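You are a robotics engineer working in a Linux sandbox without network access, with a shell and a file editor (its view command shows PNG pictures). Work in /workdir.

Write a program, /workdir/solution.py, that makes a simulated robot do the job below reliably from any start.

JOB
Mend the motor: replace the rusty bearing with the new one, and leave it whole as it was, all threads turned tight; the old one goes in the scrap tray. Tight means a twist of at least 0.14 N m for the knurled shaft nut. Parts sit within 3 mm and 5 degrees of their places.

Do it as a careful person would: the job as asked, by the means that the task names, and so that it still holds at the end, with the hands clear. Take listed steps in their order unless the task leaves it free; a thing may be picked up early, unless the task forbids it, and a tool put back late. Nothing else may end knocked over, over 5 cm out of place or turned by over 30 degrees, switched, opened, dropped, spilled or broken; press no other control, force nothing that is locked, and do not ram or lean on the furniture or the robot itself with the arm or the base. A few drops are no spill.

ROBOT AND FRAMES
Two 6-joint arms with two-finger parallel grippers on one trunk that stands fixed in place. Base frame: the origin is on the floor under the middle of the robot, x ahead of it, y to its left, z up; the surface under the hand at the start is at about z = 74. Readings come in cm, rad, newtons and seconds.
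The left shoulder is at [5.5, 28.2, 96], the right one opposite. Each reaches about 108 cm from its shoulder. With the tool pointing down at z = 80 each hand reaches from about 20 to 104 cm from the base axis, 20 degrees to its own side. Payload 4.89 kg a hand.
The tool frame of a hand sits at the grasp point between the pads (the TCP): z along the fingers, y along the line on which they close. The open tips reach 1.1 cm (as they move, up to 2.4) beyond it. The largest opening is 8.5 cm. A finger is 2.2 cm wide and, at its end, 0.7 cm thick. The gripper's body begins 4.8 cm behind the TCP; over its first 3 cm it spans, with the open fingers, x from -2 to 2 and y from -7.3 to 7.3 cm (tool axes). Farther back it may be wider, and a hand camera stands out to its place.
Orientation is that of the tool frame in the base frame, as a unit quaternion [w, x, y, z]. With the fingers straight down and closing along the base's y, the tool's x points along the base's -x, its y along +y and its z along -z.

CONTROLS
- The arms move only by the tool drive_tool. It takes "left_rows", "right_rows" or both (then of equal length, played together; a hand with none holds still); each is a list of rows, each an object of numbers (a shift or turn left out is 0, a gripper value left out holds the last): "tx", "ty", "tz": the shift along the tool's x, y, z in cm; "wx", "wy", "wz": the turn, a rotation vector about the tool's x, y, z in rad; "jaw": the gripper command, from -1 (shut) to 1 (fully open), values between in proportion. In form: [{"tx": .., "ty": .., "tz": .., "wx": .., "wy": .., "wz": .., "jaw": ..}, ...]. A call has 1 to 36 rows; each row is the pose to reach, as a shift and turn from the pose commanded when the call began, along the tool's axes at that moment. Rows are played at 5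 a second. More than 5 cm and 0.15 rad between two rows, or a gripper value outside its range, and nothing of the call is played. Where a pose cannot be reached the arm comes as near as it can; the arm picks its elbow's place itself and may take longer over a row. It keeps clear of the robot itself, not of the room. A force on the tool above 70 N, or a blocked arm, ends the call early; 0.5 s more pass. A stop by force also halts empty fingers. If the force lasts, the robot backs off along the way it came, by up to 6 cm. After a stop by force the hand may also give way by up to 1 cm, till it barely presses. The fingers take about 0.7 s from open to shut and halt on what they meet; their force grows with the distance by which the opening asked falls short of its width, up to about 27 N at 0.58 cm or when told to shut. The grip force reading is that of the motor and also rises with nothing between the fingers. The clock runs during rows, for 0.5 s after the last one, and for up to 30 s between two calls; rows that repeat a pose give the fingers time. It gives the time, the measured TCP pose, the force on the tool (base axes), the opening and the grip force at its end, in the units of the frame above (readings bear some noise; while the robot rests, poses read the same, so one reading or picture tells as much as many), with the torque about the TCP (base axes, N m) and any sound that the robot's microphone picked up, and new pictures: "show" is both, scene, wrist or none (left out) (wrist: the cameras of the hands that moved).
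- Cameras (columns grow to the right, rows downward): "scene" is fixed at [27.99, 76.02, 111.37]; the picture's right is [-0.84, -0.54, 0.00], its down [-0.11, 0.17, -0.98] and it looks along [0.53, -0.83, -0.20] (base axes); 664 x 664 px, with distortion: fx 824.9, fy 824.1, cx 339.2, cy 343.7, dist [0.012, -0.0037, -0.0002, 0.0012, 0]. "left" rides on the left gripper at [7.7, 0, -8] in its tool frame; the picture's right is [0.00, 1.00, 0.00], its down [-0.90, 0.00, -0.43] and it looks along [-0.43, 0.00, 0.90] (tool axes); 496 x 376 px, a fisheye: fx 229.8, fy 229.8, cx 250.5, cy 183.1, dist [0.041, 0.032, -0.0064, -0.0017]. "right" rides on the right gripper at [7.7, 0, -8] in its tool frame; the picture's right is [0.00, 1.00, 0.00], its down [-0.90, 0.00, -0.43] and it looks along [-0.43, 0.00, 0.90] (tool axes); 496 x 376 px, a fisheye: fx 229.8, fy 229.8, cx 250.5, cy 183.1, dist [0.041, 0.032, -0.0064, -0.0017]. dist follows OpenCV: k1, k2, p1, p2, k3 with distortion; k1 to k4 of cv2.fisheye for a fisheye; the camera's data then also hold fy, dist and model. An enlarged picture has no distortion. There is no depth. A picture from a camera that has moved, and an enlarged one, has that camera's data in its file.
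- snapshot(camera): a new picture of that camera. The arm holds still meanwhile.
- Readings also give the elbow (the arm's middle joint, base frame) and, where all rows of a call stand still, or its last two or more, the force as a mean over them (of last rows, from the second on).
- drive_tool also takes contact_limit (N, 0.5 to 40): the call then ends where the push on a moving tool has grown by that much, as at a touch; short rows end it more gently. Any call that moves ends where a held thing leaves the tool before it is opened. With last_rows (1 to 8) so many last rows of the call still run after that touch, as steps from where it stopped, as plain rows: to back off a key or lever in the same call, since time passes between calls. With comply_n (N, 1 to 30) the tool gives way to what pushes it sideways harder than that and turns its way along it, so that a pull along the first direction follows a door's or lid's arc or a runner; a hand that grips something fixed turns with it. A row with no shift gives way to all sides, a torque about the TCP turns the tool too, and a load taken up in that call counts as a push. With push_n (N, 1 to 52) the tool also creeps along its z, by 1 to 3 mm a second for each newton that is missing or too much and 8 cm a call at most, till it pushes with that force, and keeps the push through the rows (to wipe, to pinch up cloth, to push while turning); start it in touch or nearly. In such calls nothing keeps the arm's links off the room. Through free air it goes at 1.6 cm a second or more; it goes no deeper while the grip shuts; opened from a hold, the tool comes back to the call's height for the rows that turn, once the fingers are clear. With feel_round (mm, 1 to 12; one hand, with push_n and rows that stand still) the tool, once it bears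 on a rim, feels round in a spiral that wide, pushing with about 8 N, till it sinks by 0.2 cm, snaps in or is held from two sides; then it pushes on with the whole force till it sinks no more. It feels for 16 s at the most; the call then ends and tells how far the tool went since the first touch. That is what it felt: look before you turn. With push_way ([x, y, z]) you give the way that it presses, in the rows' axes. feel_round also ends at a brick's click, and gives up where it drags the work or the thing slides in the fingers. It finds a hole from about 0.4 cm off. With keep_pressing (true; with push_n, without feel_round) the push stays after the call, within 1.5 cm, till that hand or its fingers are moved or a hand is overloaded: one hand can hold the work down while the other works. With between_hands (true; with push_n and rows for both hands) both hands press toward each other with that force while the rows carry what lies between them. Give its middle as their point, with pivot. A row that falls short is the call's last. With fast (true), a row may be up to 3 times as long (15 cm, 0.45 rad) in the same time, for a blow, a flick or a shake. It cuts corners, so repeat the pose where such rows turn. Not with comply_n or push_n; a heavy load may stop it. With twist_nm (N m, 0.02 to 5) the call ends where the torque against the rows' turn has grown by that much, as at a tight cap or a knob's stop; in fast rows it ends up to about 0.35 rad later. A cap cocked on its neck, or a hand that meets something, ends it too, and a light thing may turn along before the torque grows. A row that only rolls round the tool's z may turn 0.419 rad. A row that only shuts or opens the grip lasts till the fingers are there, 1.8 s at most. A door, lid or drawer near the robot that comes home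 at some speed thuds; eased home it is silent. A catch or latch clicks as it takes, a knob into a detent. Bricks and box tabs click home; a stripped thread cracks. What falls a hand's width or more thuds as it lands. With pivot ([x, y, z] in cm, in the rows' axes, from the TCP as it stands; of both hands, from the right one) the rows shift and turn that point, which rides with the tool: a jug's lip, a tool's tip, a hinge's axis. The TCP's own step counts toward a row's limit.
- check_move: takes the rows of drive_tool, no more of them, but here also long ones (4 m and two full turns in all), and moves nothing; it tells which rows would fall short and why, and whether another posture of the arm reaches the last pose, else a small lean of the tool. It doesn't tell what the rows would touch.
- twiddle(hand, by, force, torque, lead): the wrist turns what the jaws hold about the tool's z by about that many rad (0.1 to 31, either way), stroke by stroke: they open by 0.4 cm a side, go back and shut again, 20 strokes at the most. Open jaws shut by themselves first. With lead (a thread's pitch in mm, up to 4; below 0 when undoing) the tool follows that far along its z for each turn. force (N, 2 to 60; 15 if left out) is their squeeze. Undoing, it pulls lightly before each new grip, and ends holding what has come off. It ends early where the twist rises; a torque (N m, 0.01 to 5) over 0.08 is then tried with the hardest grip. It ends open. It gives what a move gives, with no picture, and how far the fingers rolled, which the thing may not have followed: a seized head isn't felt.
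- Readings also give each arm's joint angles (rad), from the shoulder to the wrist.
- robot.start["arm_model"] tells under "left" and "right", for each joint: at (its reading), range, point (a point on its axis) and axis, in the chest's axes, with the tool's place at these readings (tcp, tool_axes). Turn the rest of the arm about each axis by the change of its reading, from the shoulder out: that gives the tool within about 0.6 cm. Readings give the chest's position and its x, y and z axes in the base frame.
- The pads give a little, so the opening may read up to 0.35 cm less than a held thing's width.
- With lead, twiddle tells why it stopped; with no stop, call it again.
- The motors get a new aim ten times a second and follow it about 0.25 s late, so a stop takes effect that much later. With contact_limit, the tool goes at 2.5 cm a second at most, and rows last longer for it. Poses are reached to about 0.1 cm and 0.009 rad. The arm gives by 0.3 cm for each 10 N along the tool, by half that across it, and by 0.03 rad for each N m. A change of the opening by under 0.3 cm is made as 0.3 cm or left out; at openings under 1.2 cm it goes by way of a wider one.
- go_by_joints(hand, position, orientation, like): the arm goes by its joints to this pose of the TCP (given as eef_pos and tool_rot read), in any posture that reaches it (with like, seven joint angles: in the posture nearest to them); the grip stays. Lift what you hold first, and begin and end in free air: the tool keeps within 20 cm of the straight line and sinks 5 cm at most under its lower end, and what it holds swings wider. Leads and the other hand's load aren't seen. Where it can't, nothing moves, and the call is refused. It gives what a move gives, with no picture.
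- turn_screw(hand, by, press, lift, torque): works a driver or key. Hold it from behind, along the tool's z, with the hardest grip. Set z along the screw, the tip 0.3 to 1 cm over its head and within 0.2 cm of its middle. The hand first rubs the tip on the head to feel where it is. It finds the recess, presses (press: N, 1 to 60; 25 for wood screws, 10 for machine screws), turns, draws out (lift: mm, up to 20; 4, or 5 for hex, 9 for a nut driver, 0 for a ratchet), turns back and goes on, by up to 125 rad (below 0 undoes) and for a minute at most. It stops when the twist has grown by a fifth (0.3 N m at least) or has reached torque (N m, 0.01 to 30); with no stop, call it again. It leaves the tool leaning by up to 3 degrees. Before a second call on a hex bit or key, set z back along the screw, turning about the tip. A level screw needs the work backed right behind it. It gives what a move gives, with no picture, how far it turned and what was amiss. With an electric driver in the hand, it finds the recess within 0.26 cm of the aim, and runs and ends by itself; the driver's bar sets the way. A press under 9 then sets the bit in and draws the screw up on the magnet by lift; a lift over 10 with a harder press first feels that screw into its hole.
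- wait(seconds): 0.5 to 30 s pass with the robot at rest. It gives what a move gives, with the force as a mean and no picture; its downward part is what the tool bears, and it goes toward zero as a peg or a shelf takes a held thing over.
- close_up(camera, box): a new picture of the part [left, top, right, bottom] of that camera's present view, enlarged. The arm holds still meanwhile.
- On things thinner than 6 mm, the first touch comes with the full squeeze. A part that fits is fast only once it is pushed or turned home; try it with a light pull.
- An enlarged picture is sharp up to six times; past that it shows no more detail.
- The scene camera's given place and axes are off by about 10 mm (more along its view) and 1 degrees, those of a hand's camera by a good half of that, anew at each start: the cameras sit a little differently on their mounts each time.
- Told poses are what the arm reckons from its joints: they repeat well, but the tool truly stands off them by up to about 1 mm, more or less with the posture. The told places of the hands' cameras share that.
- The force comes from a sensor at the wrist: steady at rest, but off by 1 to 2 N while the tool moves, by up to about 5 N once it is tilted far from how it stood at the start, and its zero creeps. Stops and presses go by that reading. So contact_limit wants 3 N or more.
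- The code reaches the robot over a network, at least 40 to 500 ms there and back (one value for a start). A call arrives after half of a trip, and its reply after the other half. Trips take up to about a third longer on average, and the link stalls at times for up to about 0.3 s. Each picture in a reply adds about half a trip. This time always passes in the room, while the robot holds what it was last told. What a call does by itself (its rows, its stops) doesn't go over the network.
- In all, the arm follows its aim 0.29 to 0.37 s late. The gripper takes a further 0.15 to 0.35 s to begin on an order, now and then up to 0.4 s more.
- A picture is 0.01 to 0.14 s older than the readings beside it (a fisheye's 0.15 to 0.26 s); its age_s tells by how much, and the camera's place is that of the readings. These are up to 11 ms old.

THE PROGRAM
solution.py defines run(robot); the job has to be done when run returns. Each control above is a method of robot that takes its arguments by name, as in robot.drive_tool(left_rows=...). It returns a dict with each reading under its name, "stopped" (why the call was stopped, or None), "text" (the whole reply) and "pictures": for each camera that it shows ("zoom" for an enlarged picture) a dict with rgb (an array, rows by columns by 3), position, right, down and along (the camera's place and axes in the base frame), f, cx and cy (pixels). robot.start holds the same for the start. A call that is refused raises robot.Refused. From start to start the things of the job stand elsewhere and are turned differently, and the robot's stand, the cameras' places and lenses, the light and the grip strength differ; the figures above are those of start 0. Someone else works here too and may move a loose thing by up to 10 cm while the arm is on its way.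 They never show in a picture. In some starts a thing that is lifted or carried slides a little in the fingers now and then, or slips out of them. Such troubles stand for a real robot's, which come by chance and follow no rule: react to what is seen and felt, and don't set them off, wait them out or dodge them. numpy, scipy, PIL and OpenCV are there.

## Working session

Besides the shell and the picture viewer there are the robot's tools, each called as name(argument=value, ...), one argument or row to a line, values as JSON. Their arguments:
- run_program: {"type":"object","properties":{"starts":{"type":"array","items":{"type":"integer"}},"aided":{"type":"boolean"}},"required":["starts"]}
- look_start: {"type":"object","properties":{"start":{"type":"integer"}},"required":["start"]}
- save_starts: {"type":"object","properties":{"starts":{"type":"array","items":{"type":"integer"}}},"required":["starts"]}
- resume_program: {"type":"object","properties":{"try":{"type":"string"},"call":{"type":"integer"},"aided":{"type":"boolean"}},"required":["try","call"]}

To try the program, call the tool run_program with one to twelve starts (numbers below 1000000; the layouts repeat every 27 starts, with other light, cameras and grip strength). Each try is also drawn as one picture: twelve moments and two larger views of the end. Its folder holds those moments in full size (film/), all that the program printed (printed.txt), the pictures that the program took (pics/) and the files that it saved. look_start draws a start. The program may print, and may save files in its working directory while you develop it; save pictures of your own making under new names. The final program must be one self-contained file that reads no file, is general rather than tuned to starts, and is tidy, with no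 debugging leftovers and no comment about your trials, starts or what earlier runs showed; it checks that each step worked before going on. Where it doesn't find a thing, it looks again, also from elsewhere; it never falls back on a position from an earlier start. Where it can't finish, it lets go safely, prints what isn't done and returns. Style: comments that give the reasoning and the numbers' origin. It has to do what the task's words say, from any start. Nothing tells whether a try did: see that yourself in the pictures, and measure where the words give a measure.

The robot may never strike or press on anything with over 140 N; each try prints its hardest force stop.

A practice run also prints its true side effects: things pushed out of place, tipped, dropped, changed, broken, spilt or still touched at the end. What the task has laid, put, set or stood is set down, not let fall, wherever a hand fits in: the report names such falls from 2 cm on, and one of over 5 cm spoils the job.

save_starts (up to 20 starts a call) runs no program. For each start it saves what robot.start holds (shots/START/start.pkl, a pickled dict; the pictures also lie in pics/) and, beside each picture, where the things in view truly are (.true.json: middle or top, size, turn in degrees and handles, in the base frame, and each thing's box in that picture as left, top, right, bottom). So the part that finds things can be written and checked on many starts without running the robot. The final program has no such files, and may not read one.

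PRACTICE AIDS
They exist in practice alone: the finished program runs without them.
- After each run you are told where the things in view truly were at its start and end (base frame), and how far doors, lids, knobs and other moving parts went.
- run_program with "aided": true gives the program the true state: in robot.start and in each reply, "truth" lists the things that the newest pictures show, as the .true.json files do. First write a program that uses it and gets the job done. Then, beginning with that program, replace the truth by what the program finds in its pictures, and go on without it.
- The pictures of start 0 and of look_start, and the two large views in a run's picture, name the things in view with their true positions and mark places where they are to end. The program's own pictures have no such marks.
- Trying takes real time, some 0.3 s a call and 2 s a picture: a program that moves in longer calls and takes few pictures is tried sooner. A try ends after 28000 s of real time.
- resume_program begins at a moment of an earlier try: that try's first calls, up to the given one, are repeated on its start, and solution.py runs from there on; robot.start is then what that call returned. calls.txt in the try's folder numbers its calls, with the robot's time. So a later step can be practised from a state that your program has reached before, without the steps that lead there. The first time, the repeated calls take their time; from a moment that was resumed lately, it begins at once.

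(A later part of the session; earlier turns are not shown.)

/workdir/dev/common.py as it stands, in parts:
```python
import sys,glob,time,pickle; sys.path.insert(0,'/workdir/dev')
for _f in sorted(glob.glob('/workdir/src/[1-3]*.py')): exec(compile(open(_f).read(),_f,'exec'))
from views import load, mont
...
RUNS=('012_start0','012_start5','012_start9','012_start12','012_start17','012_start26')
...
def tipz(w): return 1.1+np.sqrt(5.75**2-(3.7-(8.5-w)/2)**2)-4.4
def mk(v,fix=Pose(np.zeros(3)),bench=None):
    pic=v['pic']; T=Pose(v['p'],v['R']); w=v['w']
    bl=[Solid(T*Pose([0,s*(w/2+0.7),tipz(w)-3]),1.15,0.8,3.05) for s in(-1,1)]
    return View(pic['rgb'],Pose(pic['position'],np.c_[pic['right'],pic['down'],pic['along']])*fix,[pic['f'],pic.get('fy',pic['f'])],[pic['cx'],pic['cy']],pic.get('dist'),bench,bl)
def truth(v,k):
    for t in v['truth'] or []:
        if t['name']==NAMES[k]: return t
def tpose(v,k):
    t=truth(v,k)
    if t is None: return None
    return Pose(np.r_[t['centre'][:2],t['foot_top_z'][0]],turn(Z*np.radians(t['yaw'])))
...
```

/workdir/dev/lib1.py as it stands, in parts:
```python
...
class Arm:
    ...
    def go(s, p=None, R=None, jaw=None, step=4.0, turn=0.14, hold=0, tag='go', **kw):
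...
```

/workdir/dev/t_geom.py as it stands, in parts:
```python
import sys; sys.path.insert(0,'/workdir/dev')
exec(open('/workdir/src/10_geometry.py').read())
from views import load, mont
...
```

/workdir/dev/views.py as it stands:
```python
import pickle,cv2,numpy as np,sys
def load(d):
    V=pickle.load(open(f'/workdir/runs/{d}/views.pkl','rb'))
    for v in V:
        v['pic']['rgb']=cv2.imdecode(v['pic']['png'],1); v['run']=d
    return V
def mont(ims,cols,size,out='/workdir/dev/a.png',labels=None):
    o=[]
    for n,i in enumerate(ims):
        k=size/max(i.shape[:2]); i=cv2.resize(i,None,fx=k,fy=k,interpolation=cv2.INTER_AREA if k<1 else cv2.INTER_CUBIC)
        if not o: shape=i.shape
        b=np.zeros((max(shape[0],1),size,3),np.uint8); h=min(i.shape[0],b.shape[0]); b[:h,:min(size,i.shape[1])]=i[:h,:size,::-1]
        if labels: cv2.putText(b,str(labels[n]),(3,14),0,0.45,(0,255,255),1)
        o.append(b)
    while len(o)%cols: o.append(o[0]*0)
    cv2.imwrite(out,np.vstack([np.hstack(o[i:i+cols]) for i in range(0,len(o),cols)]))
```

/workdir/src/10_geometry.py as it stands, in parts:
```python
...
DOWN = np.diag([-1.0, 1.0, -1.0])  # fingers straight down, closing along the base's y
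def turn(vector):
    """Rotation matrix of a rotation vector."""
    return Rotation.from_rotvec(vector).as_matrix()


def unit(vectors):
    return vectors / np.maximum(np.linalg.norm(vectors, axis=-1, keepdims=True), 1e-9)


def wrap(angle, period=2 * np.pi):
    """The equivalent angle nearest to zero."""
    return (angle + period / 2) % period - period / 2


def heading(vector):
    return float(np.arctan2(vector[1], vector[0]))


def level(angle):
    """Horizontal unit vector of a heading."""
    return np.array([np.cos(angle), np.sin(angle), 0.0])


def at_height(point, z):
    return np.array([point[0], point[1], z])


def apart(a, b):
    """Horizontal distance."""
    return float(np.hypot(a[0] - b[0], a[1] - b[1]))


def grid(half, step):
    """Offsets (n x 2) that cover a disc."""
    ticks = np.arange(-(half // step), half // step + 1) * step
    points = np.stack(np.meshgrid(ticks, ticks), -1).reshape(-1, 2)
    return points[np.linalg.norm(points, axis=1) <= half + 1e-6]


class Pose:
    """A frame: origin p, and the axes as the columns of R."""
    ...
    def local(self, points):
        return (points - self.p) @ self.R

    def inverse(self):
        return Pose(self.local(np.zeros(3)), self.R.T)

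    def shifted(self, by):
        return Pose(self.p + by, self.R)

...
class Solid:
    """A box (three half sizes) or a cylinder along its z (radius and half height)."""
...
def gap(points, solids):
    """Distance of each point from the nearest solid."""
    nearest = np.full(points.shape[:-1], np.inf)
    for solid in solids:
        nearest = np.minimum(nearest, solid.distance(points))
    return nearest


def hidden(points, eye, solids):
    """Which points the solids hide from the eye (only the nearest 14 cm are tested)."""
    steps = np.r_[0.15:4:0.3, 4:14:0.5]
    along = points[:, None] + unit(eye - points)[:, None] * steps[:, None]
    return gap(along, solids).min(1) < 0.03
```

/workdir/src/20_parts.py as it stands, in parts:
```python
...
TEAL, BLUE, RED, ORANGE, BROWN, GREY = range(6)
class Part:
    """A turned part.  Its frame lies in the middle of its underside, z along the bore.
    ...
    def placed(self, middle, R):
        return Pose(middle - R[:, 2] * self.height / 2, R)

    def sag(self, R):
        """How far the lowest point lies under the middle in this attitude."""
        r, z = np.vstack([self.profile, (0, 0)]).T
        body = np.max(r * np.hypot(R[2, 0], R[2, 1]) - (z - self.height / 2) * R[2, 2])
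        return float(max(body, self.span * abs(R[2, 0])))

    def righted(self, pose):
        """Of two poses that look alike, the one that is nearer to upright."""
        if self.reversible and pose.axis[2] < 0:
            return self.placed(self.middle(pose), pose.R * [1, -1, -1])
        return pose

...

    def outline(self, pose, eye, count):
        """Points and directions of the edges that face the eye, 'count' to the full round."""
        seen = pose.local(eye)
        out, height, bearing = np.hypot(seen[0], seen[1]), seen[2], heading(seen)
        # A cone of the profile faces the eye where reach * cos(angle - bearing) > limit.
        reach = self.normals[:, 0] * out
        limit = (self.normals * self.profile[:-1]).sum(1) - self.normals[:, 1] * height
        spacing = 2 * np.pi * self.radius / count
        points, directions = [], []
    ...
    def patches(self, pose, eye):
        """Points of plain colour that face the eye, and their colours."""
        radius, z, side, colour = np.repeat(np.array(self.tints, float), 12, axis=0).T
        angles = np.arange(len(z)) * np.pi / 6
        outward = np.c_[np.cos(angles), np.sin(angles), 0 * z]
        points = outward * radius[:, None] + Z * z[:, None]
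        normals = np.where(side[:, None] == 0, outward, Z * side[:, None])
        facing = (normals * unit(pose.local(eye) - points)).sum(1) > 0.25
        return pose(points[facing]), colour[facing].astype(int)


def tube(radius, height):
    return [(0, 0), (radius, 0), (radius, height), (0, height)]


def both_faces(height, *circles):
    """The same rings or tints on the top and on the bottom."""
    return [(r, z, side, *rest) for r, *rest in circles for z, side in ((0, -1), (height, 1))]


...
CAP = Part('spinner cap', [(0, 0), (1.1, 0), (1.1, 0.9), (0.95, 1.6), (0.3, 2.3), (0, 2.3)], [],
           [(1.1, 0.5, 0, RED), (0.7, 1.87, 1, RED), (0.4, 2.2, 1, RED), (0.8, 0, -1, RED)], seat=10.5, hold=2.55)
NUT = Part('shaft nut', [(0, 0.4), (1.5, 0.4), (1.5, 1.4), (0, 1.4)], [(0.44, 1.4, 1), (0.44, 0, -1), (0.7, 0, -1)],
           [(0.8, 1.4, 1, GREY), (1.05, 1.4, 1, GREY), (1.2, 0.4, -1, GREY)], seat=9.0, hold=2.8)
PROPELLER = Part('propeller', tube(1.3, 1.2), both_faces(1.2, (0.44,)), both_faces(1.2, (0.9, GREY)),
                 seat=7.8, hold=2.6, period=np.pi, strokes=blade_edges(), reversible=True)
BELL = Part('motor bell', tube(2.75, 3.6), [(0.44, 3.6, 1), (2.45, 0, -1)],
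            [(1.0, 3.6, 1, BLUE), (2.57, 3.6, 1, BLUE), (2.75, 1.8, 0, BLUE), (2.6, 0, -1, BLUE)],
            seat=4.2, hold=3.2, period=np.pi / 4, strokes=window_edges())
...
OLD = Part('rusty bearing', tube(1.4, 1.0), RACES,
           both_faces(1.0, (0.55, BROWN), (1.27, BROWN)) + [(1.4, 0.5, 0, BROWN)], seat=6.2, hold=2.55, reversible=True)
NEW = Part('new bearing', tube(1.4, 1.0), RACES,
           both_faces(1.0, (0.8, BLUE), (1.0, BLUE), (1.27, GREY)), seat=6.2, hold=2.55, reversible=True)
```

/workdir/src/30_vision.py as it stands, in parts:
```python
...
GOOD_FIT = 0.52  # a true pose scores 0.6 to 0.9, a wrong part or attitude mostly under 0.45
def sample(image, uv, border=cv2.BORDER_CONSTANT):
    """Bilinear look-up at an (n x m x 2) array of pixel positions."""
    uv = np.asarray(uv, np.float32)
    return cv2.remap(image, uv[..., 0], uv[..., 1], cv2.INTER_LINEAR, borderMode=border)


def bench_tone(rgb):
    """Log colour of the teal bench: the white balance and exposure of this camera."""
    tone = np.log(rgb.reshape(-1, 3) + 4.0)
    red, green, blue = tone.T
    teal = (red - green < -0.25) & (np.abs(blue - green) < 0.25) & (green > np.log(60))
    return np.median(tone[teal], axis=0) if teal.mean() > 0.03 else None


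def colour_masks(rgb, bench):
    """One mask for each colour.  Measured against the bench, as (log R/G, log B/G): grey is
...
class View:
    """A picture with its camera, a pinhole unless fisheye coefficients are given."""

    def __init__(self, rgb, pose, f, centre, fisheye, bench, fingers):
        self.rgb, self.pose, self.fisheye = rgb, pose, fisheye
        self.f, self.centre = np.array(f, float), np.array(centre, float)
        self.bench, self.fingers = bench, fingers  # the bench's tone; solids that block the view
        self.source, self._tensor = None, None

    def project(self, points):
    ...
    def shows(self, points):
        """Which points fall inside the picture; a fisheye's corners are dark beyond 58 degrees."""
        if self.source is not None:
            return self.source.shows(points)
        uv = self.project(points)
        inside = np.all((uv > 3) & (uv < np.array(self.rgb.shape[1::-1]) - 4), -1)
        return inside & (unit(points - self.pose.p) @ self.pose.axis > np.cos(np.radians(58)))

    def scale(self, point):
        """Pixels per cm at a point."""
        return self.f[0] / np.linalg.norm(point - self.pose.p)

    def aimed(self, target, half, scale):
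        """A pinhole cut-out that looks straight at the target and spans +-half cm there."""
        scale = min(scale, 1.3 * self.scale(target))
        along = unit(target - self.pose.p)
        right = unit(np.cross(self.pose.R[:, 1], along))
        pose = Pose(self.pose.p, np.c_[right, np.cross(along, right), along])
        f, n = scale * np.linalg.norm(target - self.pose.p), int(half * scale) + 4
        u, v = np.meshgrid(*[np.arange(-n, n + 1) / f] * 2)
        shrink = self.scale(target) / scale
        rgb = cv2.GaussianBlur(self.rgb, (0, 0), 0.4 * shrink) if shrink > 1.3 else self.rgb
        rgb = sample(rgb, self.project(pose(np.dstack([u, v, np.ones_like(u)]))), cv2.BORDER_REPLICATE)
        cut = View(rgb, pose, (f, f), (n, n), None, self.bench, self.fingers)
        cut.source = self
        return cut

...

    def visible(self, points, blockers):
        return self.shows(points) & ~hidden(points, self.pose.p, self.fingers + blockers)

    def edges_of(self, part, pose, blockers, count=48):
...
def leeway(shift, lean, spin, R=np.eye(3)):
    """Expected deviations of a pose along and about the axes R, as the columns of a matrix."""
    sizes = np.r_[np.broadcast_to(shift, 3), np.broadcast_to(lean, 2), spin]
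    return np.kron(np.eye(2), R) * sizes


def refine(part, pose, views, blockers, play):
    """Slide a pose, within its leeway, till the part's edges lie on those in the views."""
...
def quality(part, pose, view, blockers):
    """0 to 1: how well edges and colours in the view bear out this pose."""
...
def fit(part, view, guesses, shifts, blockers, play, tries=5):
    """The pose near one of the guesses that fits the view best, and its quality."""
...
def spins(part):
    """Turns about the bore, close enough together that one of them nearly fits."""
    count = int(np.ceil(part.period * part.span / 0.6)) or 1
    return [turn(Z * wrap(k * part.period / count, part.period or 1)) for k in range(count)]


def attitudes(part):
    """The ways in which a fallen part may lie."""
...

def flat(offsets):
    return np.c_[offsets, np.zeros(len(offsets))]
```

View /workdir/dev/a.png

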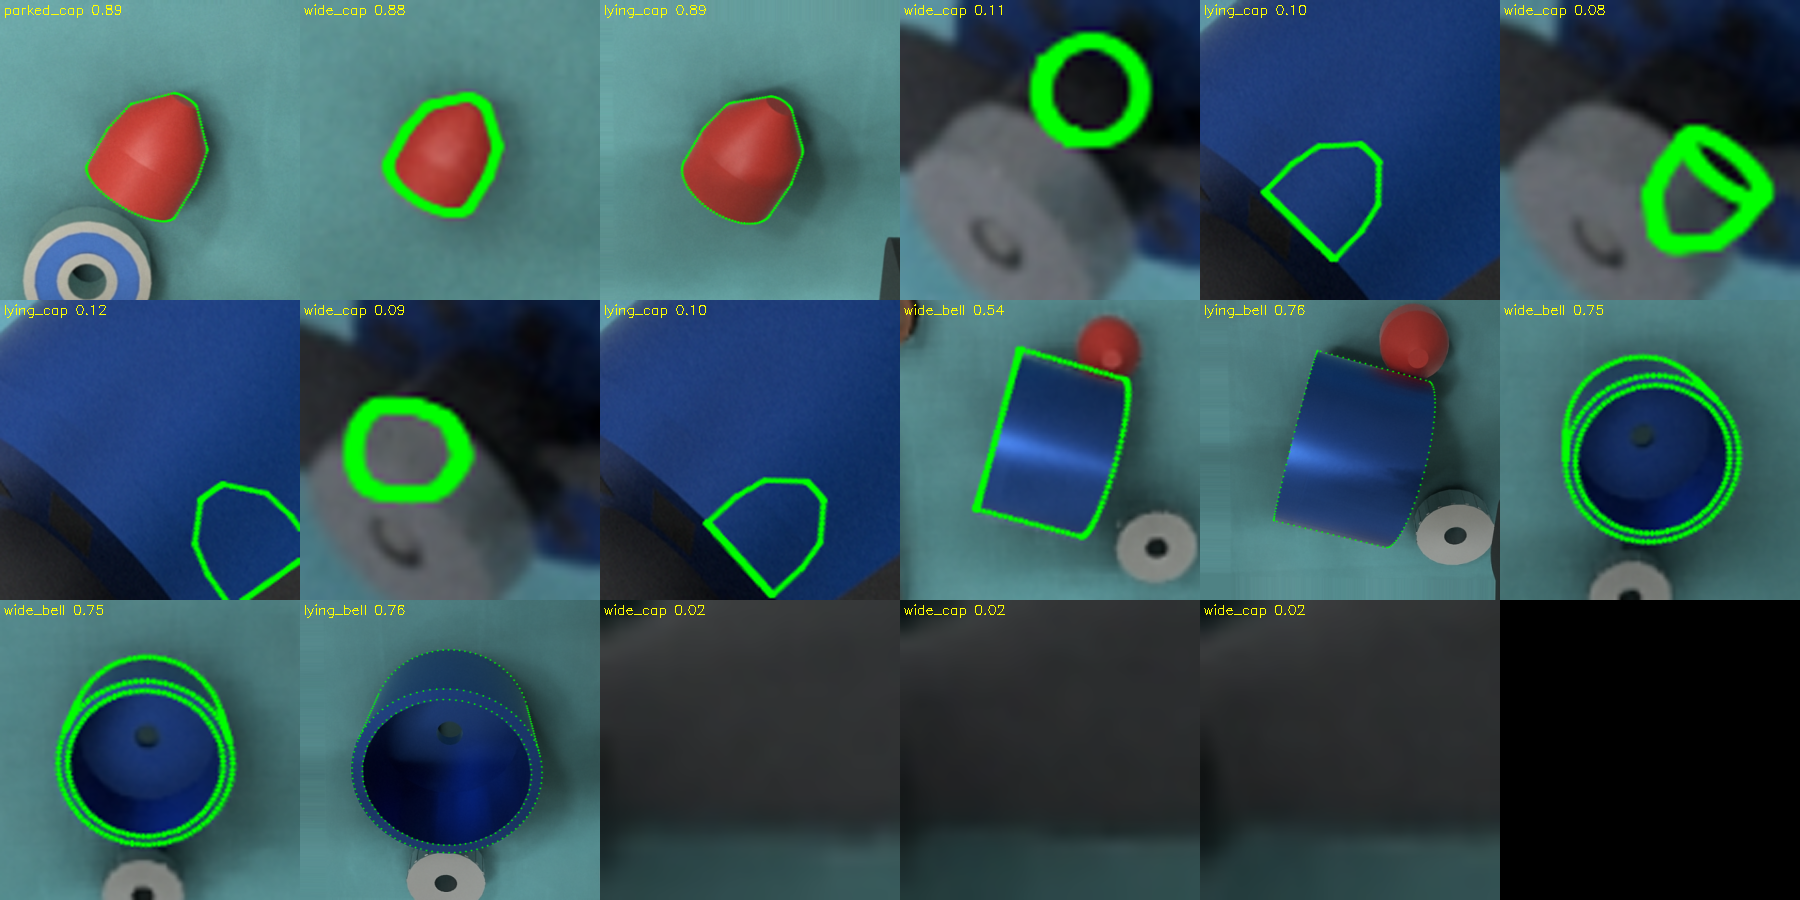

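```bash
cd /workdir && sed -n 1,32p runs/012_start9/printed.txt | cut -c1-220; echo ...; grep -n "feel" -A1 runs/012_start9/printed.txt | cut -c1-420; tail -32 runs/012_start9/printed.txt | cut -c1-200 | head -24
```

```text
[1.9] r go p=[ 70.03 -18.07 103.95] e=[ 0.03 -0.07 -0.05] er=[0. 0. 0.] f=[-0.6  0.1  0. ] tz=-0.03 w=8.52 gf=0.1 
[4.2] r go p=[ 58.04 -34.98 103.98] e=[ 0.04  0.02 -0.02] er=[ 0.004 -0.004  0.   ] f=[ 0.  -0.4  0.1] tz=-0.02 w=8.52 gf=0.0 
[6.2] l go p=[ 69.99  23.95 103.98] e=[-0.01 -0.05 -0.02] er=[0. 0. 0.] f=[-0.3  0.1 -0.2] tz=-0.01 w=8.52 gf=0.0 
[8.5] l go p=[84.51 17.49 96.97] e=[ 0.01 -0.01 -0.03] er=[0.    0.002 0.   ] f=[-0.5  0.2 -0.3] tz=-0.02 w=8.52 gf=0.2 
[10.3] l go p=[90.5  17.49 89.54] e=[ 0.   -0.01  0.04] er=[0.    0.002 0.   ] f=[-0.4  0.1 -0.4] tz=-0.03 w=8.52 gf=0.0 
[12.4] l go p=[90.5  17.48 89.5 ] e=[ 0.   -0.02  0.  ] er=[0.    0.003 0.004] f=[-0.2  0.  -0.4] tz=-0.03 w=8.52 gf=0.1 
[15.1] l roll p=[90.51 17.47 89.53] e=[ 0.01 -0.03  0.03] er=[-0.004  0.001 -0.004] f=[-0.1  0.3 -0.4] tz=-0.03 w=8.52 gf=0.1 
[16.3] l go p=[90.51 17.47 89.54] e=[ 0.01 -0.03  0.04] er=[-0.001  0.001 -0.001] f=[-0.1  0.1 -0.5] tz=-0.02 w=8.52 gf=0.1 
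[18.2] l roll p=[90.51 17.45 89.53] e=[ 0.01 -0.05  0.03] er=[-0.    -0.002  0.002] f=[ 0.   0.1 -0.7] tz=-0.04 w=8.52 gf=0.1 
[19.4] l go p=[90.51 17.46 90.03] e=[ 0.01 -0.04  0.03] er=[-0.002 -0.002  0.   ] f=[ 0.   0.  -0.8] tz=-0.03 w=4.24 gf=0.0 
[20.8] l go p=[90.51 17.57 87.11] e=[0.01 0.07 0.06] er=[-0.002 -0.002  0.   ] f=[-0.3  0.1 -0.1] tz=-0.03 w=4.24 gf=0.0 
[22.4] l grip p=[90.51 17.52 87.1 ] e=[0.01 0.02 0.05] er=[ 0.    -0.004  0.   ] f=[ 0.6  0.3 -0.1] tz=-0.03 w=2.2 gf=38.3 
[24.2] l go p=[90.53 17.51 88.84] e=[ 0.03  0.01 -0.01] er=[ 0.    -0.002  0.   ] f=[ 0.1  0.  -0.9] tz=-0.02 w=2.2 gf=37.7 
      heard: pop
   INHAND cap off [-0.03 -0.01  0.01] -90.0 0
[26.3] l go p=[83.47 30.49 88.89] e=[-0.03 -0.01  0.04] er=[-0.002 -0.004  0.   ] f=[ 0.3 -0.2 -0.2] tz=0.0 w=2.2 gf=38.1 
[27.9] l go p=[83.51 30.46 77.03] e=[ 0.01 -0.04 -0.02] er=[ 0.    -0.004  0.   ] f=[0.3 0.  0.1] tz=-0.02 w=2.2 gf=37.8 
   INHAND cap low [-0.01  0.04 -0.08] -90.0 0
[30.4] l set p=[83.51 30.47 76.57] e=[ 0.01 -0.03  0.  ] er=[ 0.    -0.004  0.   ] f=[ 0.  -0.1  0.9] tz=-0.02 w=2.2 gf=37.9 stopped in row 8 (left hand): the force on the tool changed by as much as was asked; the comman
[31.8] l grip p=[83.51 30.47 76.57] e=[ 0.01 -0.03  0.  ] er=[-0.002 -0.004  0.   ] f=[0.4 0.  0.1] tz=-0.02 w=4.2 gf=0.2 
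[33.6] l go p=[83.46 30.46 89.01] e=[-0.04 -0.04  0.01] er=[-0.002 -0.004  0.   ] f=[ 0.   0.3 -1. ] tz=-0.02 w=4.2 gf=0.0 
[35.7] l go p=[90.47 17.45 90.  ] e=[-0.03 -0.05  0.  ] er=[ 0.    -0.002  0.   ] f=[ 0.   0.2 -0.3] tz=-0.02 w=4.2 gf=0.1 
[37.4] l go p=[90.49 17.48 85.85] e=[-0.01 -0.02  0.05] er=[ 0.    -0.002  0.   ] f=[-0.2  0.5 -0.1] tz=-0.03 w=4.2 gf=0.1 
[39.2] l roll p=[90.53 17.47 85.79] e=[ 0.03 -0.03 -0.01] er=[-0.002  0.003 -0.003] f=[ 0.3  0.1 -0.1] tz=-0.02 w=4.2 gf=0.1 
[41.4] l grip p=[90.51 17.47 85.82] e=[ 0.01 -0.03  0.02] er=[-0.002  0.003 -0.002] f=[-0.8  0.4  0. ] tz=-0.01 w=2.76 gf=37.7 
[44.2] l roll p=[90.5  17.54 85.9 ] e=[0.   0.04 0.1 ] er=[ 0.001 -0.003  0.002] f=[-0.2  0.3  2.6] tz=-0.04 w=2.76 gf=37.8 
[45.6] l grip p=[90.48 17.55 85.79] e=[-0.02  0.05 -0.01] er=[ 0.001 -0.003  0.002] f=[-0.1  0.   0. ] tz=-0.01 w=4.2 gf=0.0 
[48.5] l roll p=[90.49 17.54 85.82] e=[-0.01  0.04  0.02] er=[ 0.001  0.003 -0.002] f=[-0.2  0.1 -0.3] tz=0.0 w=4.2 gf=0.1 
[49.5] l go p=[90.51 17.53 85.92] e=[0.01 0.03 0.04] er=[0.002 0.001 0.001] f=[ 0.1  0.2 -0.2] tz=-0.01 w=4.2 gf=0.2 
[50.9] l grip p=[90.52 17.53 85.93] e=[0.02 0.03 0.05] er=[0.002 0.001 0.001] f=[ 0.6 -0.2 -0.4] tz=-0.01 w=2.76 gf=37.6 
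[53.7] l roll p=[90.5  17.49 86.01] e=[ 0.   -0.01  0.13] er=[ 0.001 -0.003  0.002] f=[0.6 0.  2.3] tz=-0.06 w=2.76 gf=37.8 
[55.1] l grip p=[90.51 17.5  85.91] e=[0.01 0.   0.03] er=[ 0.001 -0.003  0.002] f=[ 0.2 -0.4 -0.6] tz=-0.01 w=4.2 gf=0.0 
...
123:[236.3] l feel p=[90.5  17.54 82.81] e=[0. 0. 0.] er=[0. 0. 0.] f=[ 0.8 -0.1  0.4] tz=0.0 w=2.6 gf=37.8 stopped in row 4 (left hand): it sank and bears again, or is held from two sides; the commanded pose is now the measured one
124-      the left tool went since the first touch: [-0.11, 0.2, -5.14]
--
139:[261.9] l feel p=[90.57 17.49 81.46] e=[0. 0. 0.] er=[0. 0. 0.] f=[0.4 0.3 1.5] tz=-0.02 w=5.49 gf=38.3 stopped in row 4 (left hand): it sank and bears again, or is held from two sides; the commanded pose is now the measured one
140-      the left tool went since the first touch: [-0.04, 0.21, -4.14]
--
155:[291.1] l feel p=[90.41 17.43 84.33] e=[0. 0. 0.] er=[0. 0. 0.] f=[2.4 0.9 1.2] tz=-0.02 w=2.6 gf=37.6 stopped in row 4 (left hand): it sank and bears again, or is held from two sides; the commanded pose is now the measured one
156-      the left tool went since the first touch: [-0.06, -0.03, 0.01]
--
171:[314.6] l feel p=[90.53 17.51 86.72] e=[0. 0. 0.] er=[0. 0. 0.] f=[-0.5  0.6  0.3] tz=-0.01 w=2.76 gf=37.7 stopped in row 4 (left hand): it sank and bears again, or is held from two sides; the commanded pose is now the measured one
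172-      the left tool went since the first touch: [0.02, -0.01, -0.02]
--
256:[464.4] l feel p=[90.47 17.51 86.85] e=[0. 0. 0.] er=[0. 0. 0.] f=[0.5 0.9 1.2] tz=0.0 w=2.2 gf=37.9 stopped in row 4 (left hand): it sank and bears again, or is held from two sides; the commanded pose is now the measured one
257-      the left tool went since the first touch: [-0.05, 0.05, -0.11] | heard: snap
[426.2] l roll p=[90.45 17.51 85.71] e=[-0.05  0.01 -0.14] er=[0.002 0.    0.002] f=[-2.8  0.8  0.7] tz=0.0 w=3.0 gf=37.4 
[427.8] l roll p=[90.46 17.52 85.71] e=[-0.04  0.02 -0.14] er=[0.004 0.004 0.002] f=[-3.6  3.1 -0.2] tz=0.06 w=3.0 gf=38.0 
[429.5] l roll p=[90.46 17.53 85.7 ] e=[-0.04  0.03 -0.15] er=[0.004 0.002 0.005] f=[-3.3  2.5 -0.3] tz=0.16 w=3.0 gf=37.2 
[430.5] l roll p=[90.5  17.51 85.71] e=[ 0.    0.01 -0.14] er=[0.005 0.005 0.003] f=[-2.2  2.9  0. ] tz=0.16 w=3.0 gf=37.7 
[431.5] l roll p=[90.55 17.49 85.71] e=[ 0.05 -0.01 -0.14] er=[ 0.002 -0.     0.004] f=[ 1.1  2.4 -0.2] tz=0.13 w=2.96 gf=37.4 
[432.5] l roll p=[90.54 17.49 85.72] e=[ 0.04 -0.01 -0.13] er=[0.002 0.002 0.001] f=[1.1 3.3 0. ] tz=0.1 w=2.96 gf=37.8 
[433.5] l roll p=[90.55 17.49 85.72] e=[ 0.05 -0.01 -0.13] er=[ 0.002 -0.     0.   ] f=[0.8 3.5 0. ] tz=0.01 w=2.92 gf=37.9 
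[435.1] l roll p=[90.56 17.48 85.74] e=[ 0.06 -0.02 -0.11] er=[-0.001 -0.002  0.008] f=[0.2 0.  0.1] tz=0.17 w=2.76 gf=37.4 
[436.1] l roll p=[90.56 17.47 85.74] e=[ 0.06 -0.03 -0.11] er=[ 0.002 -0.001  0.009] f=[ 0.1 -0.2  0.2] tz=0.2 w=2.76 gf=37.9 
[437.1] l roll p=[90.56 17.47 85.74] e=[ 0.06 -0.03 -0.11] er=[ 0.002 -0.001  0.01 ] f=[ 0.4  0.  -0.5] tz=0.19 w=2.76 gf=37.8 
[438.1] l roll p=[90.56 17.47 85.74] e=[ 0.06 -0.03 -0.11] er=[-0.001 -0.002  0.01 ] f=[ 0.1  0.1 -0.2] tz=0.2 w=2.76 gf=37.9 
[439.1] l roll p=[90.55 17.47 85.74] e=[ 0.05 -0.03 -0.11] er=[-0.001 -0.002  0.017] f=[ 0.4 -0.5 -0.5] tz=0.45 w=2.79 gf=37.3 
[440.5] l grip p=[90.55 17.46 85.74] e=[ 0.05 -0.04 -0.11] er=[-0.003 -0.001 -0.001] f=[ 0.5 -0.1 -0.5] tz=-0.02 w=4.2 gf=0.1 
[441.9] l go p=[90.49 17.46 89.9 ] e=[-0.01 -0.04 -0.1 ] er=[-0.003 -0.001 -0.001] f=[ 0.6  0.5 -0.5] tz=-0.04 w=4.2 gf=0.0 
[443.5] l go p=[90.49 17.45 89.9 ] e=[-0.01 -0.05 -0.1 ] er=[ 0.002 -0.002  0.   ] f=[ 0.4  0.3 -0.6] tz=-0.04 w=4.2 gf=0.1 
[445.6] l go p=[83.46 30.44 88.9 ] e=[-0.04 -0.06 -0.1 ] er=[ 0.    -0.002  0.   ] f=[ 0.3  0.3 -0.6] tz=-0.02 w=4.2 gf=0.2 
[447.3] l go p=[83.51 30.4  81.9 ] e=[ 0.01 -0.1  -0.1 ] er=[ 0.002 -0.002  0.   ] f=[ 0.1  0.5 -0.2] tz=-0.03 w=4.2 gf=0.0 
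[449.2] l go p=[83.5  30.4  76.45] e=[ 0.  -0.1 -0.1] er=[ 0.002 -0.002  0.   ] f=[0.5 0.1 0. ] tz=-0.02 w=4.2 gf=0.0 
[450.8] l grip p=[83.5  30.4  76.46] e=[ 0.   -0.1  -0.09] er=[ 0.002 -0.002  0.   ] f=[0.4 0.2 0.1] tz=-0.02 w=2.2 gf=37.7 
[452.4] l go p=[83.5  30.41 88.78] e=[ 0.   -0.09 -0.07] er=[ 0.002 -0.002  0.   ] f=[ 0.5  0.2 -0.8] tz=-0.03 w=2.2 gf=37.9 
[454.2] l go p=[90.54 17.43 88.72] e=[ 0.04 -0.07 -0.13] er=[ 0.002 -0.002  0.   ] f=[ 0.1  0.6 -0.1] tz=-0.03 w=2.2 gf=37.4 
   INHAND cap on [-0.04 -0.03  0.13] -90.0 1
   off [-0.01535205 -0.00599544  0.        ]
[455.6] l go p=[90.5  17.46 88.14] e=[ 0.02 -0.03 -0.11] er=[ 0.002 -0.002  0.   ] f=[0.3 0.2 0.3] tz=-0.03 w=2.2 gf=37.8 
```

```bash
cd /workdir && python -c "
import pickle,numpy as np
np.set_printoptions(precision=3,suppress=True,linewidth=150)
for n in (3,7,11):
  s=pickle.load(open(f'shots/{n}/start.pkl','rb'))
  print(s['chest position'],s['chest axes'],s['left_eef_pos'],s['right_eef_pos'])
  if n==3:
    m=s['arm_model']['right']
    for k in m: print(k,m[k])
import glob
P=[pickle.load(open(f,'rb')) for f in glob.glob('shots/*/start.pkl')]
for h in('left','right'):
  a=np.array([p[h+'_eef_pos'] for p in P]); print(a.min(0),a.max(0))
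print(set(tuple(np.round(p['chest position'],0)) for p in P), set(tuple(p['left_tool_rot']) for p in P))
print(sorted(round(p['pictures']['left']['f']) for p in P), P[0]['pictures']['left']['rgb'].shape, set(p['pictures']['left']['rgb'].shape for p in P))
"; grep -h -i "left the tool" -r runs/012*/printed.txt | cut -c1-400; sed -n 1,12p runs/012_start9/calls.txt | cut -c1-200
```

```text
[-0.01, -0.0, 96.0] [[1.0, 0.0, 0.0], [0.0, 1.0, 0.0], [0.0, 0.0, 1.0]] [63.71, 31.93, 104.46] [46.96, -6.83, 115.04]
at [0.45937, 0.07313, 0.0, 1.4755, 1.54881, 1.57149, 0.45937]
range [[-2.96706, 2.96706], [-1.65806, 1.95477], [0.0, 0.0], [0.03491, 2.86234], [-1.15192, 4.76475], [-2.96706, 2.96706], [-3.05433, 3.05433]]
point [[6.0, -42.0, 0.0], [-0.12, -29.63, 0.0], [-0.12, -29.63, 0.0], [8.48, -39.99, 42.39], [43.61, -22.62, 43.25], [37.97, -11.24, 43.25], [46.94, -6.81, 33.25]]
axis [[0.0, 0.0, 1.0], [-0.4433, 0.8964, 0.0], [0.0, 0.0, 0.0], [-0.4433, 0.8964, 0.0], [0.4433, -0.8964, 0.0], [-0.8964, -0.4433, -0.0001], [0.0004, -0.0005, -1.0]]
slides [False, False, False, False, False, False, False]
tcp [46.95, -6.82, 19.05]
tool_axes [[-1.0, 0.0, -0.0004], [0.0, 1.0, -0.0005], [0.0004, -0.0005, -1.0]]
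[-0.0, -0.01, 96.01] [[1.0, 0.0, 0.0], [0.0, 1.0, 0.0], [0.0, 0.0, 1.0]] [56.29, 24.17, 115.01] [52.47, -19.65, 109.85]
[0.02, 0.0, 96.0] [[1.0, 0.0004, 0.0], [-0.0004, 1.0, 0.0], [0.0, 0.0, 1.0]] [52.34, 20.04, 113.8] [55.3, -31.34, 113.41]
[ 48.19  14.68 104.4 ] [ 69.59  39.33 115.01]
[ 46.96 -31.34 104.48] [ 65.19  -6.83 115.3 ]
{(np.float64(-0.0), np.float64(-0.0), np.float64(96.0))} {(-0.001, -0.001, 1.0, 0.0), (0.0, 0.0, 1.0, 0.0), (0.0, 0.001, 1.0, 0.0), (0.001, 0.001, 1.0, 0.0), (0.001, 0.0, 1.0, 0.001), (0.001, -0.002, 1.0, -0.001), (0.0, 0.001, 1.0, -0.001), (0.0, -0.001, 1.0, 0.0), (0.0, 0.0, 1.0, -0.001), (-0.001, 0.001, 1.0, 0.001), (0.001, 0.001, 1.0, -0.001), (0.001, 0.0, 1.0, 0.0)}
[230, 230, 230, 230, 230, 230, 230, 230, 230, 230, 230, 230, 230, 230, 230, 230, 230, 230, 230, 230, 230, 230, 230, 230, 230, 230, 230, 230, 230, 230, 230, 230, 230, 230, 230, 230, 230, 230, 230, 230] (376, 496, 3) {(376, 496, 3)}
[220.7] l go p=[80.51  7.51 84.29] e=[0. 0. 0.] er=[0. 0. 0.] f=[-0.7  0.1 -1.1] tz=-0.02 w=0.8 gf=33.8 stopped in row 5 (left hand): the held thing left the tool; the commanded pose is now the measured one
[224.4] l go p=[73.15 11.62 78.38] e=[0. 0. 0.] er=[0. 0. 0.] f=[ 0.3 -0.8 -0.8] tz=0.0 w=0.0 gf=27.3 stopped in row 4 (left hand): the held thing left the tool; the commanded pose is now the measured one
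[196.8] l go p=[71.4  12.05 89.54] e=[0. 0. 0.] er=[0. 0. 0.] f=[-0.3 -0.8 -0.1] tz=0.01 w=0.0 gf=24.3 stopped in row 3 (left hand): the held thing left the tool; the commanded pose is now the measured one
[341.6] l grip p=[75.45  2.46 86.61] e=[-0.05 -0.04  0.06] er=[-0.008  0.003  0.005] f=[ 1.2 -1.5  1.7] tz=0.0 w=1.87 gf=30.7 stopped in row 1 (left hand): the held thing left the tool; the commanded pose is now the measured one
[361.3] l roll p=[75.53  2.49 86.95] e=[0. 0. 0.] er=[0. 0. 0.] f=[0.1 0.5 1.2] tz=0.01 w=4.2 gf=0.0 stopped in row 1 (left hand): the held thing left the tool; the commanded pose is now the measured one
[175.1] l go p=[82.41 55.53 88.86] e=[0. 0. 0.] er=[0. 0. 0.] f=[ 0.2 -0.1 -0.3] tz=-0.02 w=0.0 gf=28.9 stopped in row 9 (left hand): the held thing left the tool; the commanded pose is now the measured one
1 1.9 s drive_tool
2 2.1 s snapshot
3 4.2 s drive_tool
4 6.2 s drive_tool
5 6.4 s snapshot
6 8.5 s drive_tool
7 8.7 s close_up
8 10.3 s drive_tool
9 10.5 s close_up
10 12.4 s drive_tool
11 12.6 s close_up
12 15.1 s drive_tool
```

```bash
cd /workdir/src && python - <<'EOF'
p='30_vision.py'; s=open(p).read()
s=s.replace('''    def __init__(self, rgb, pose, f, centre, fisheye, bench, fingers):
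        self.rgb, self.pose, self.fisheye = rgb, pose, fisheye
        self.f, self.centre = np.array(f, float), np.array(centre, float)
        self.bench, self.fingers = bench, fingers  # the bench's tone; solids that block the view
        self.source, self._tensor = None, None
''','''    def __init__(self, rgb, pose, f, centre, fisheye, bench, tool, opening):
        self.rgb, self.pose, self.fisheye = rgb, pose, fisheye
        self.f, self.centre = np.array(f, float), np.array(centre, float)
        self.bench, self.tool, self.opening = bench, tool, opening  # the bench's tone; the hand
        self.source, self._tensor = None, None
''')
s=s.replace("None, self.bench, self.fingers)","None, self.bench, self.tool, self.opening)")
s=s.replace('''    def visible(self, points, blockers):
        return self.shows(points) & ~hidden(points, self.pose.p, self.fingers + blockers)
''','''    def past_hand(self, points):
        """Which distant points show beyond the fingertips or between the fingers."""
        eye = self.tool.local(self.pose.p)
        rays = self.tool.local(points) - eye
        near, far = (eye + rays * ((x - eye[0]) / np.minimum(rays[..., :1], -1e-3)) for x in (1.4, -1.4))
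        between = (np.abs(far[..., 1]) < self.opening / 2 - 0.5) & (near[..., 2] > -1.5)
        return between | (near[..., 2] > finger_reach(self.opening) + 0.7)

    def visible(self, points, blockers):
        y, z = self.opening / 2 + 0.7, finger_reach(self.opening) - 3
        fingers = [Solid(self.tool * Pose([0, side * y, z]), 1.15, 0.8, 3.05) for side in (-1, 1)]
        return self.shows(points) & ~hidden(points, self.pose.p, fingers + blockers)
''')
s=s.replace('''

def flat(offsets):
    return np.c_[offsets, np.zeros(len(offsets))]
''','')
open(p,'w').write(s)
p='10_geometry.py'; s=open(p).read()
s=s.replace('''def grid(half, step):
    """Offsets (n x 2) that cover a disc."""
    ticks = np.arange(-(half // step), half // step + 1) * step
    points = np.stack(np.meshgrid(ticks, ticks), -1).reshape(-1, 2)
    return points[np.linalg.norm(points, axis=1) <= half + 1e-6]
''','''def disc(radius, step):
    """Horizontal offsets on a grid that cover a disc."""
    ticks = np.arange(-(radius // step), radius // step + 1) * step
    points = np.stack(np.meshgrid(ticks, ticks, [0.0]), -1).reshape(-1, 3)
    return points[np.linalg.norm(points, axis=1) <= radius + 1e-6]


def attitude(yaw, tilt=0.0, roll=0.0):
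    """A tool orientation.  At yaw 0 the camera is on the robot's side; a tilt above 0 raises it."""
    return turn(Z * yaw) @ DOWN @ turn(Y * tilt) @ turn(X * roll)


def angles_of(R):
    """The yaw, tilt and roll that give this tool orientation."""
    return Rotation.from_matrix(DOWN @ R).as_euler('ZYX') * [-1, 1, 1]


def finger_reach(opening):
    """How far the tips stand past the TCP.  They swing on links 5.75 long: 1.1 open, 2.4 shut."""
    return np.sqrt(5.75 ** 2 - (opening / 2 - 0.55) ** 2) - 3.3
''')
open(p,'w').write(s)
p='20_parts.py'; s=open(p).read()
s=s.replace('''    def outline(self''','''    def hull(self):
        """Points all round the part, in its own frame, for tests of room."""
        rims = [level(a) * r + Z * z for r, z in self.profile for a in np.arange(8) * np.pi / 4]
        return np.unique(rims + [end for _, end, side in self.strokes if side == 0], axis=0)

    def outline(self''')
s=s.replace("seat=10.5, hold=2.55","seat=10.5, hold=2.75")
s=s.replace("""PROPELLER = Part('propeller', tube(1.3, 1.2), both_faces(1.2, (0.44,)), both_faces(1.2, (0.9, GREY)),""","""PROPELLER = Part('propeller', tube(1.3, 1.2), both_faces(1.2, (0.44,)), both_faces(1.2, (0.9, GREY)),""")
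s=s.replace('''        facing = (normals * unit(pose.local(eye) - points)).sum(1) > 0.25
        return pose(points[facing]), colour[facing].astype(int)
''','''        facing = (normals * unit(pose.local(eye) - points)).sum(1) > 0.25
        blades = [(x * way, 0, self.height / 2) for x in np.arange(3, self.span - 0.5, 0.5) for way in (-1, 1)]
        points = np.vstack([points[facing]] + blades)
        return pose(points), np.r_[colour[facing], [self.colour] * len(blades)].astype(int)
''')
open(p,'w').write(s)
EOF
cat > 40_arm.py <<'EOF'


# --------------------------------------------------------------------------------------
# An arm with its hand and camera
# --------------------------------------------------------------------------------------

OPEN = 8.5


class Mishap(Exception):
    """A step went wrong; look again and have another go."""


class Stuck(Exception):
    """The job cannot go on."""


def hand_balls(opening):
    """Centres and radii of balls, in the tool frame, that stand for the hand."""
    y, tip = opening / 2, finger_reach(opening)
    finger = [(x, y + out, tip - back, 0) for x in (-1.1, 0, 1.1) for out in (0, 0.75) for back in (0, 0.9, 1.8, 2.7)]
    finger += [(0, y + 1.2, tip - 2.9, 1.2), (0, y + 1.7, tip - 4.7, 1.5), (0, 4 + 0.16 * opening, -5.5, 2), (0, 2, -6.8, 2.1)]
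    body = [(0, 0, -11, 4.2), (0, 0, -15.5, 4.5), (0, 0, -20, 4.8), (8.5, 0, -9.8, 3.1), (5, 0, -12, 2.2), (-4.2, 0, -12, 2.4)]
    balls = np.vstack([finger, np.multiply(finger, [1, -1, 1, 1]), body])
    return balls[:, :3], balls[:, 3]


def camera_pose(picture):
    return Pose(picture['position'], np.c_[picture['right'], picture['down'], picture['along']])


class Arm:
    def __init__(self, robot, side):
        self.robot, self.side = robot, side
        self.read(robot.start)
        self.lens = robot.start['pictures'][side]
        self.mount = self.pose.inverse() * camera_pose(self.lens)  # as told
        self.fix = Pose(np.zeros(3))  # from the told camera to the true one
        self.calibrated, self.bench_tone = False, None
        self.asked = OPEN
        self.load, self.held = None, None  # the part in the fingers and its pose in the tool frame

        # The lengths of the arm, from the model.  The wrist's middle lies 'stem' behind the
        # TCP and 'aside' off the plane in which the arm folds; 'link' joins it to the forearm.
        model = robot.start['arm_model'][side]
        joints = np.array(model['point']) + robot.start['chest position']
        across, fold = np.array(model['axis'][1]), np.diff(joints[[1, 3, 4]], axis=0)
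        self.base = joints[0]
        self.stem = (self.pose.p - joints[5]) @ self.pose.axis
        wrist = self.pose(-Z * self.stem)
        self.aside, self.link = (wrist - self.base) @ across, np.linalg.norm(wrist - joints[5])
        self.length = np.linalg.norm(np.cross(fold, across), axis=1).sum()

    def read(self, reply):
        w, x, y, z = reply[self.side + '_tool_rot']
        self.pose = Pose(reply[self.side + '_eef_pos'], Rotation.from_quat([x, y, z, w]).as_matrix())
        self.opening = reply[self.side + '_gripper_width']
        self.twist = reply[self.side + '_torque'][2]
        self.text = reply['text']

    @property
    def yaw(self):
        return angles_of(self.pose.R)[0]

    # What the arm can do, and the room it takes

    def wrist(self, pose):
        """The wrist's middle, the two ends of its cross piece, and the last joint's angle."""
        middle = pose(-Z * self.stem)
        out = max(apart(middle, self.base), 2 * abs(self.aside))
        across = level(heading(middle - self.base) - np.arcsin(self.aside / out) + np.pi / 2)
        link = unit(np.cross(pose.axis, across))
        inner = middle - self.link * link
        return middle, inner, inner - self.aside * across, np.arctan2(link @ pose.R[:, 1], -link @ pose.R[:, 0])

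    def reaches(self, pose):
        *_, forearm, roll = self.wrist(pose)
        return np.linalg.norm(forearm - self.base) < self.length - 0.5 and abs(roll) < 2.85

    def clearance(self, pose, opening, solids, shifts=np.zeros((1, 3)), extra=()):
        """For each shift of the pose, the least gap from the solids to hand, wrist and extra points."""
        centres, radii = hand_balls(opening)
        *wrist, _ = self.wrist(pose)
        wrist += [wrist[2] + unit(self.base - wrist[2]) * along for along in (10, 20)]
        centres = np.vstack([pose(np.vstack([centres, *extra])), wrist])
        radii = np.r_[radii, np.zeros(len(extra)), [6.0] * len(wrist)]
        return (gap(centres + np.asarray(shifts)[:, None], solids) - radii).min(1)

    def load_hull(self):
        """The load's points in the tool frame: as it is, and slid out to the very fingertips."""
        if self.load is None:
            return ()
        points = self.held(self.load.hull())
        slide = finger_reach(self.opening) - self.load.middle(self.held)[2] + self.load.sag(self.held.R)
        return np.vstack([points, points + Z * max(slide, 0)])

    # Moving

    def drive(self, rows, **options):
        """One call; true if it ran to its end."""
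        reply = self.robot.drive_tool(**{self.side + '_rows': rows}, **options)
        self.read(reply)
        if self.load is not None and ('left the tool' in str(reply['stopped']) or self.empty):
            raise Mishap(f'the {self.load.name} slipped out of the fingers')
        return not reply['stopped']

    @property
    def empty(self):
        """Nothing keeps the fingers from the opening that was asked."""
        return self.opening < self.asked + 0.15

    def follow(self, goals, step=2.5, **options):
        """Go through the poses on straight lines; true if nothing stopped the hand."""
        path = [self.pose]
        for goal in goals:
            last = path[-1]
            shift, swing = goal.p - last.p, Rotation.from_matrix(goal.R @ last.R.T).as_rotvec()
            n = int(np.ceil(max(np.linalg.norm(shift) / step, np.linalg.norm(swing) / 0.13) - 0.01))
            path += [Pose(last.p + shift * k / n, turn(swing * k / n) @ last.R) for k in range(1, n + 1)]
        for first in range(1, len(path), 23):  # 23 rows turn less than half a turn
            steps = [self.pose.inverse() * pose for pose in path[first:first + 23]]
            rows = [dict(zip(('tx', 'ty', 'tz', 'wx', 'wy', 'wz'),
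                             np.r_[s.p, Rotation.from_matrix(s.R).as_rotvec()].tolist())) for s in steps]
            if not self.drive(rows + rows[-1:], **options):  # the repeat lets the arm settle
                return False
        return True

    def shift(self, by, **options):
        return self.follow([self.pose.shifted(by)], **options)

    def lower(self, drop):
        """Go down till the hand bears on something about 'drop' below; true if it does.

        A stop takes effect 0.3 s late, so the last 0.5 cm are taken at 0.5 cm a second.
        """
        bottom = self.pose.shifted(-Z * drop)
        if drop > 0.5 and not self.follow([bottom.shifted(Z * 0.5)], contact_limit=5):
            return True
        return not self.follow([bottom.shifted(-Z * 0.8)], step=0.1, contact_limit=3)

    def roll(self, angle, step=0.41, sink=0.0, **options):
        """Sink along the tool's z, then roll about it; above 0 is clockwise, seen from above."""
        n = int(np.ceil(abs(angle) / step))
        rows = [{'tz': float(sink), 'wz': float(angle * k / n)} for k in range(0 if sink else 1, n + 1)]
        return self.drive(rows, **options)

    def grip(self, opening):
        opening = float(np.clip(opening, 0, OPEN))
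        if abs(opening - self.asked) > 0.05:
            self.asked = opening
            self.drive([{'jaw': 2 * opening / OPEN - 1}])

    def release(self, spare=1.2):
        self.load = None
        self.grip(self.opening + spare)

    # Looking

    def camera(self, tool):
        return tool * self.mount * self.fix

    def view_of(self, picture, pose):
        f = picture['f'], picture.get('fy', picture['f'])
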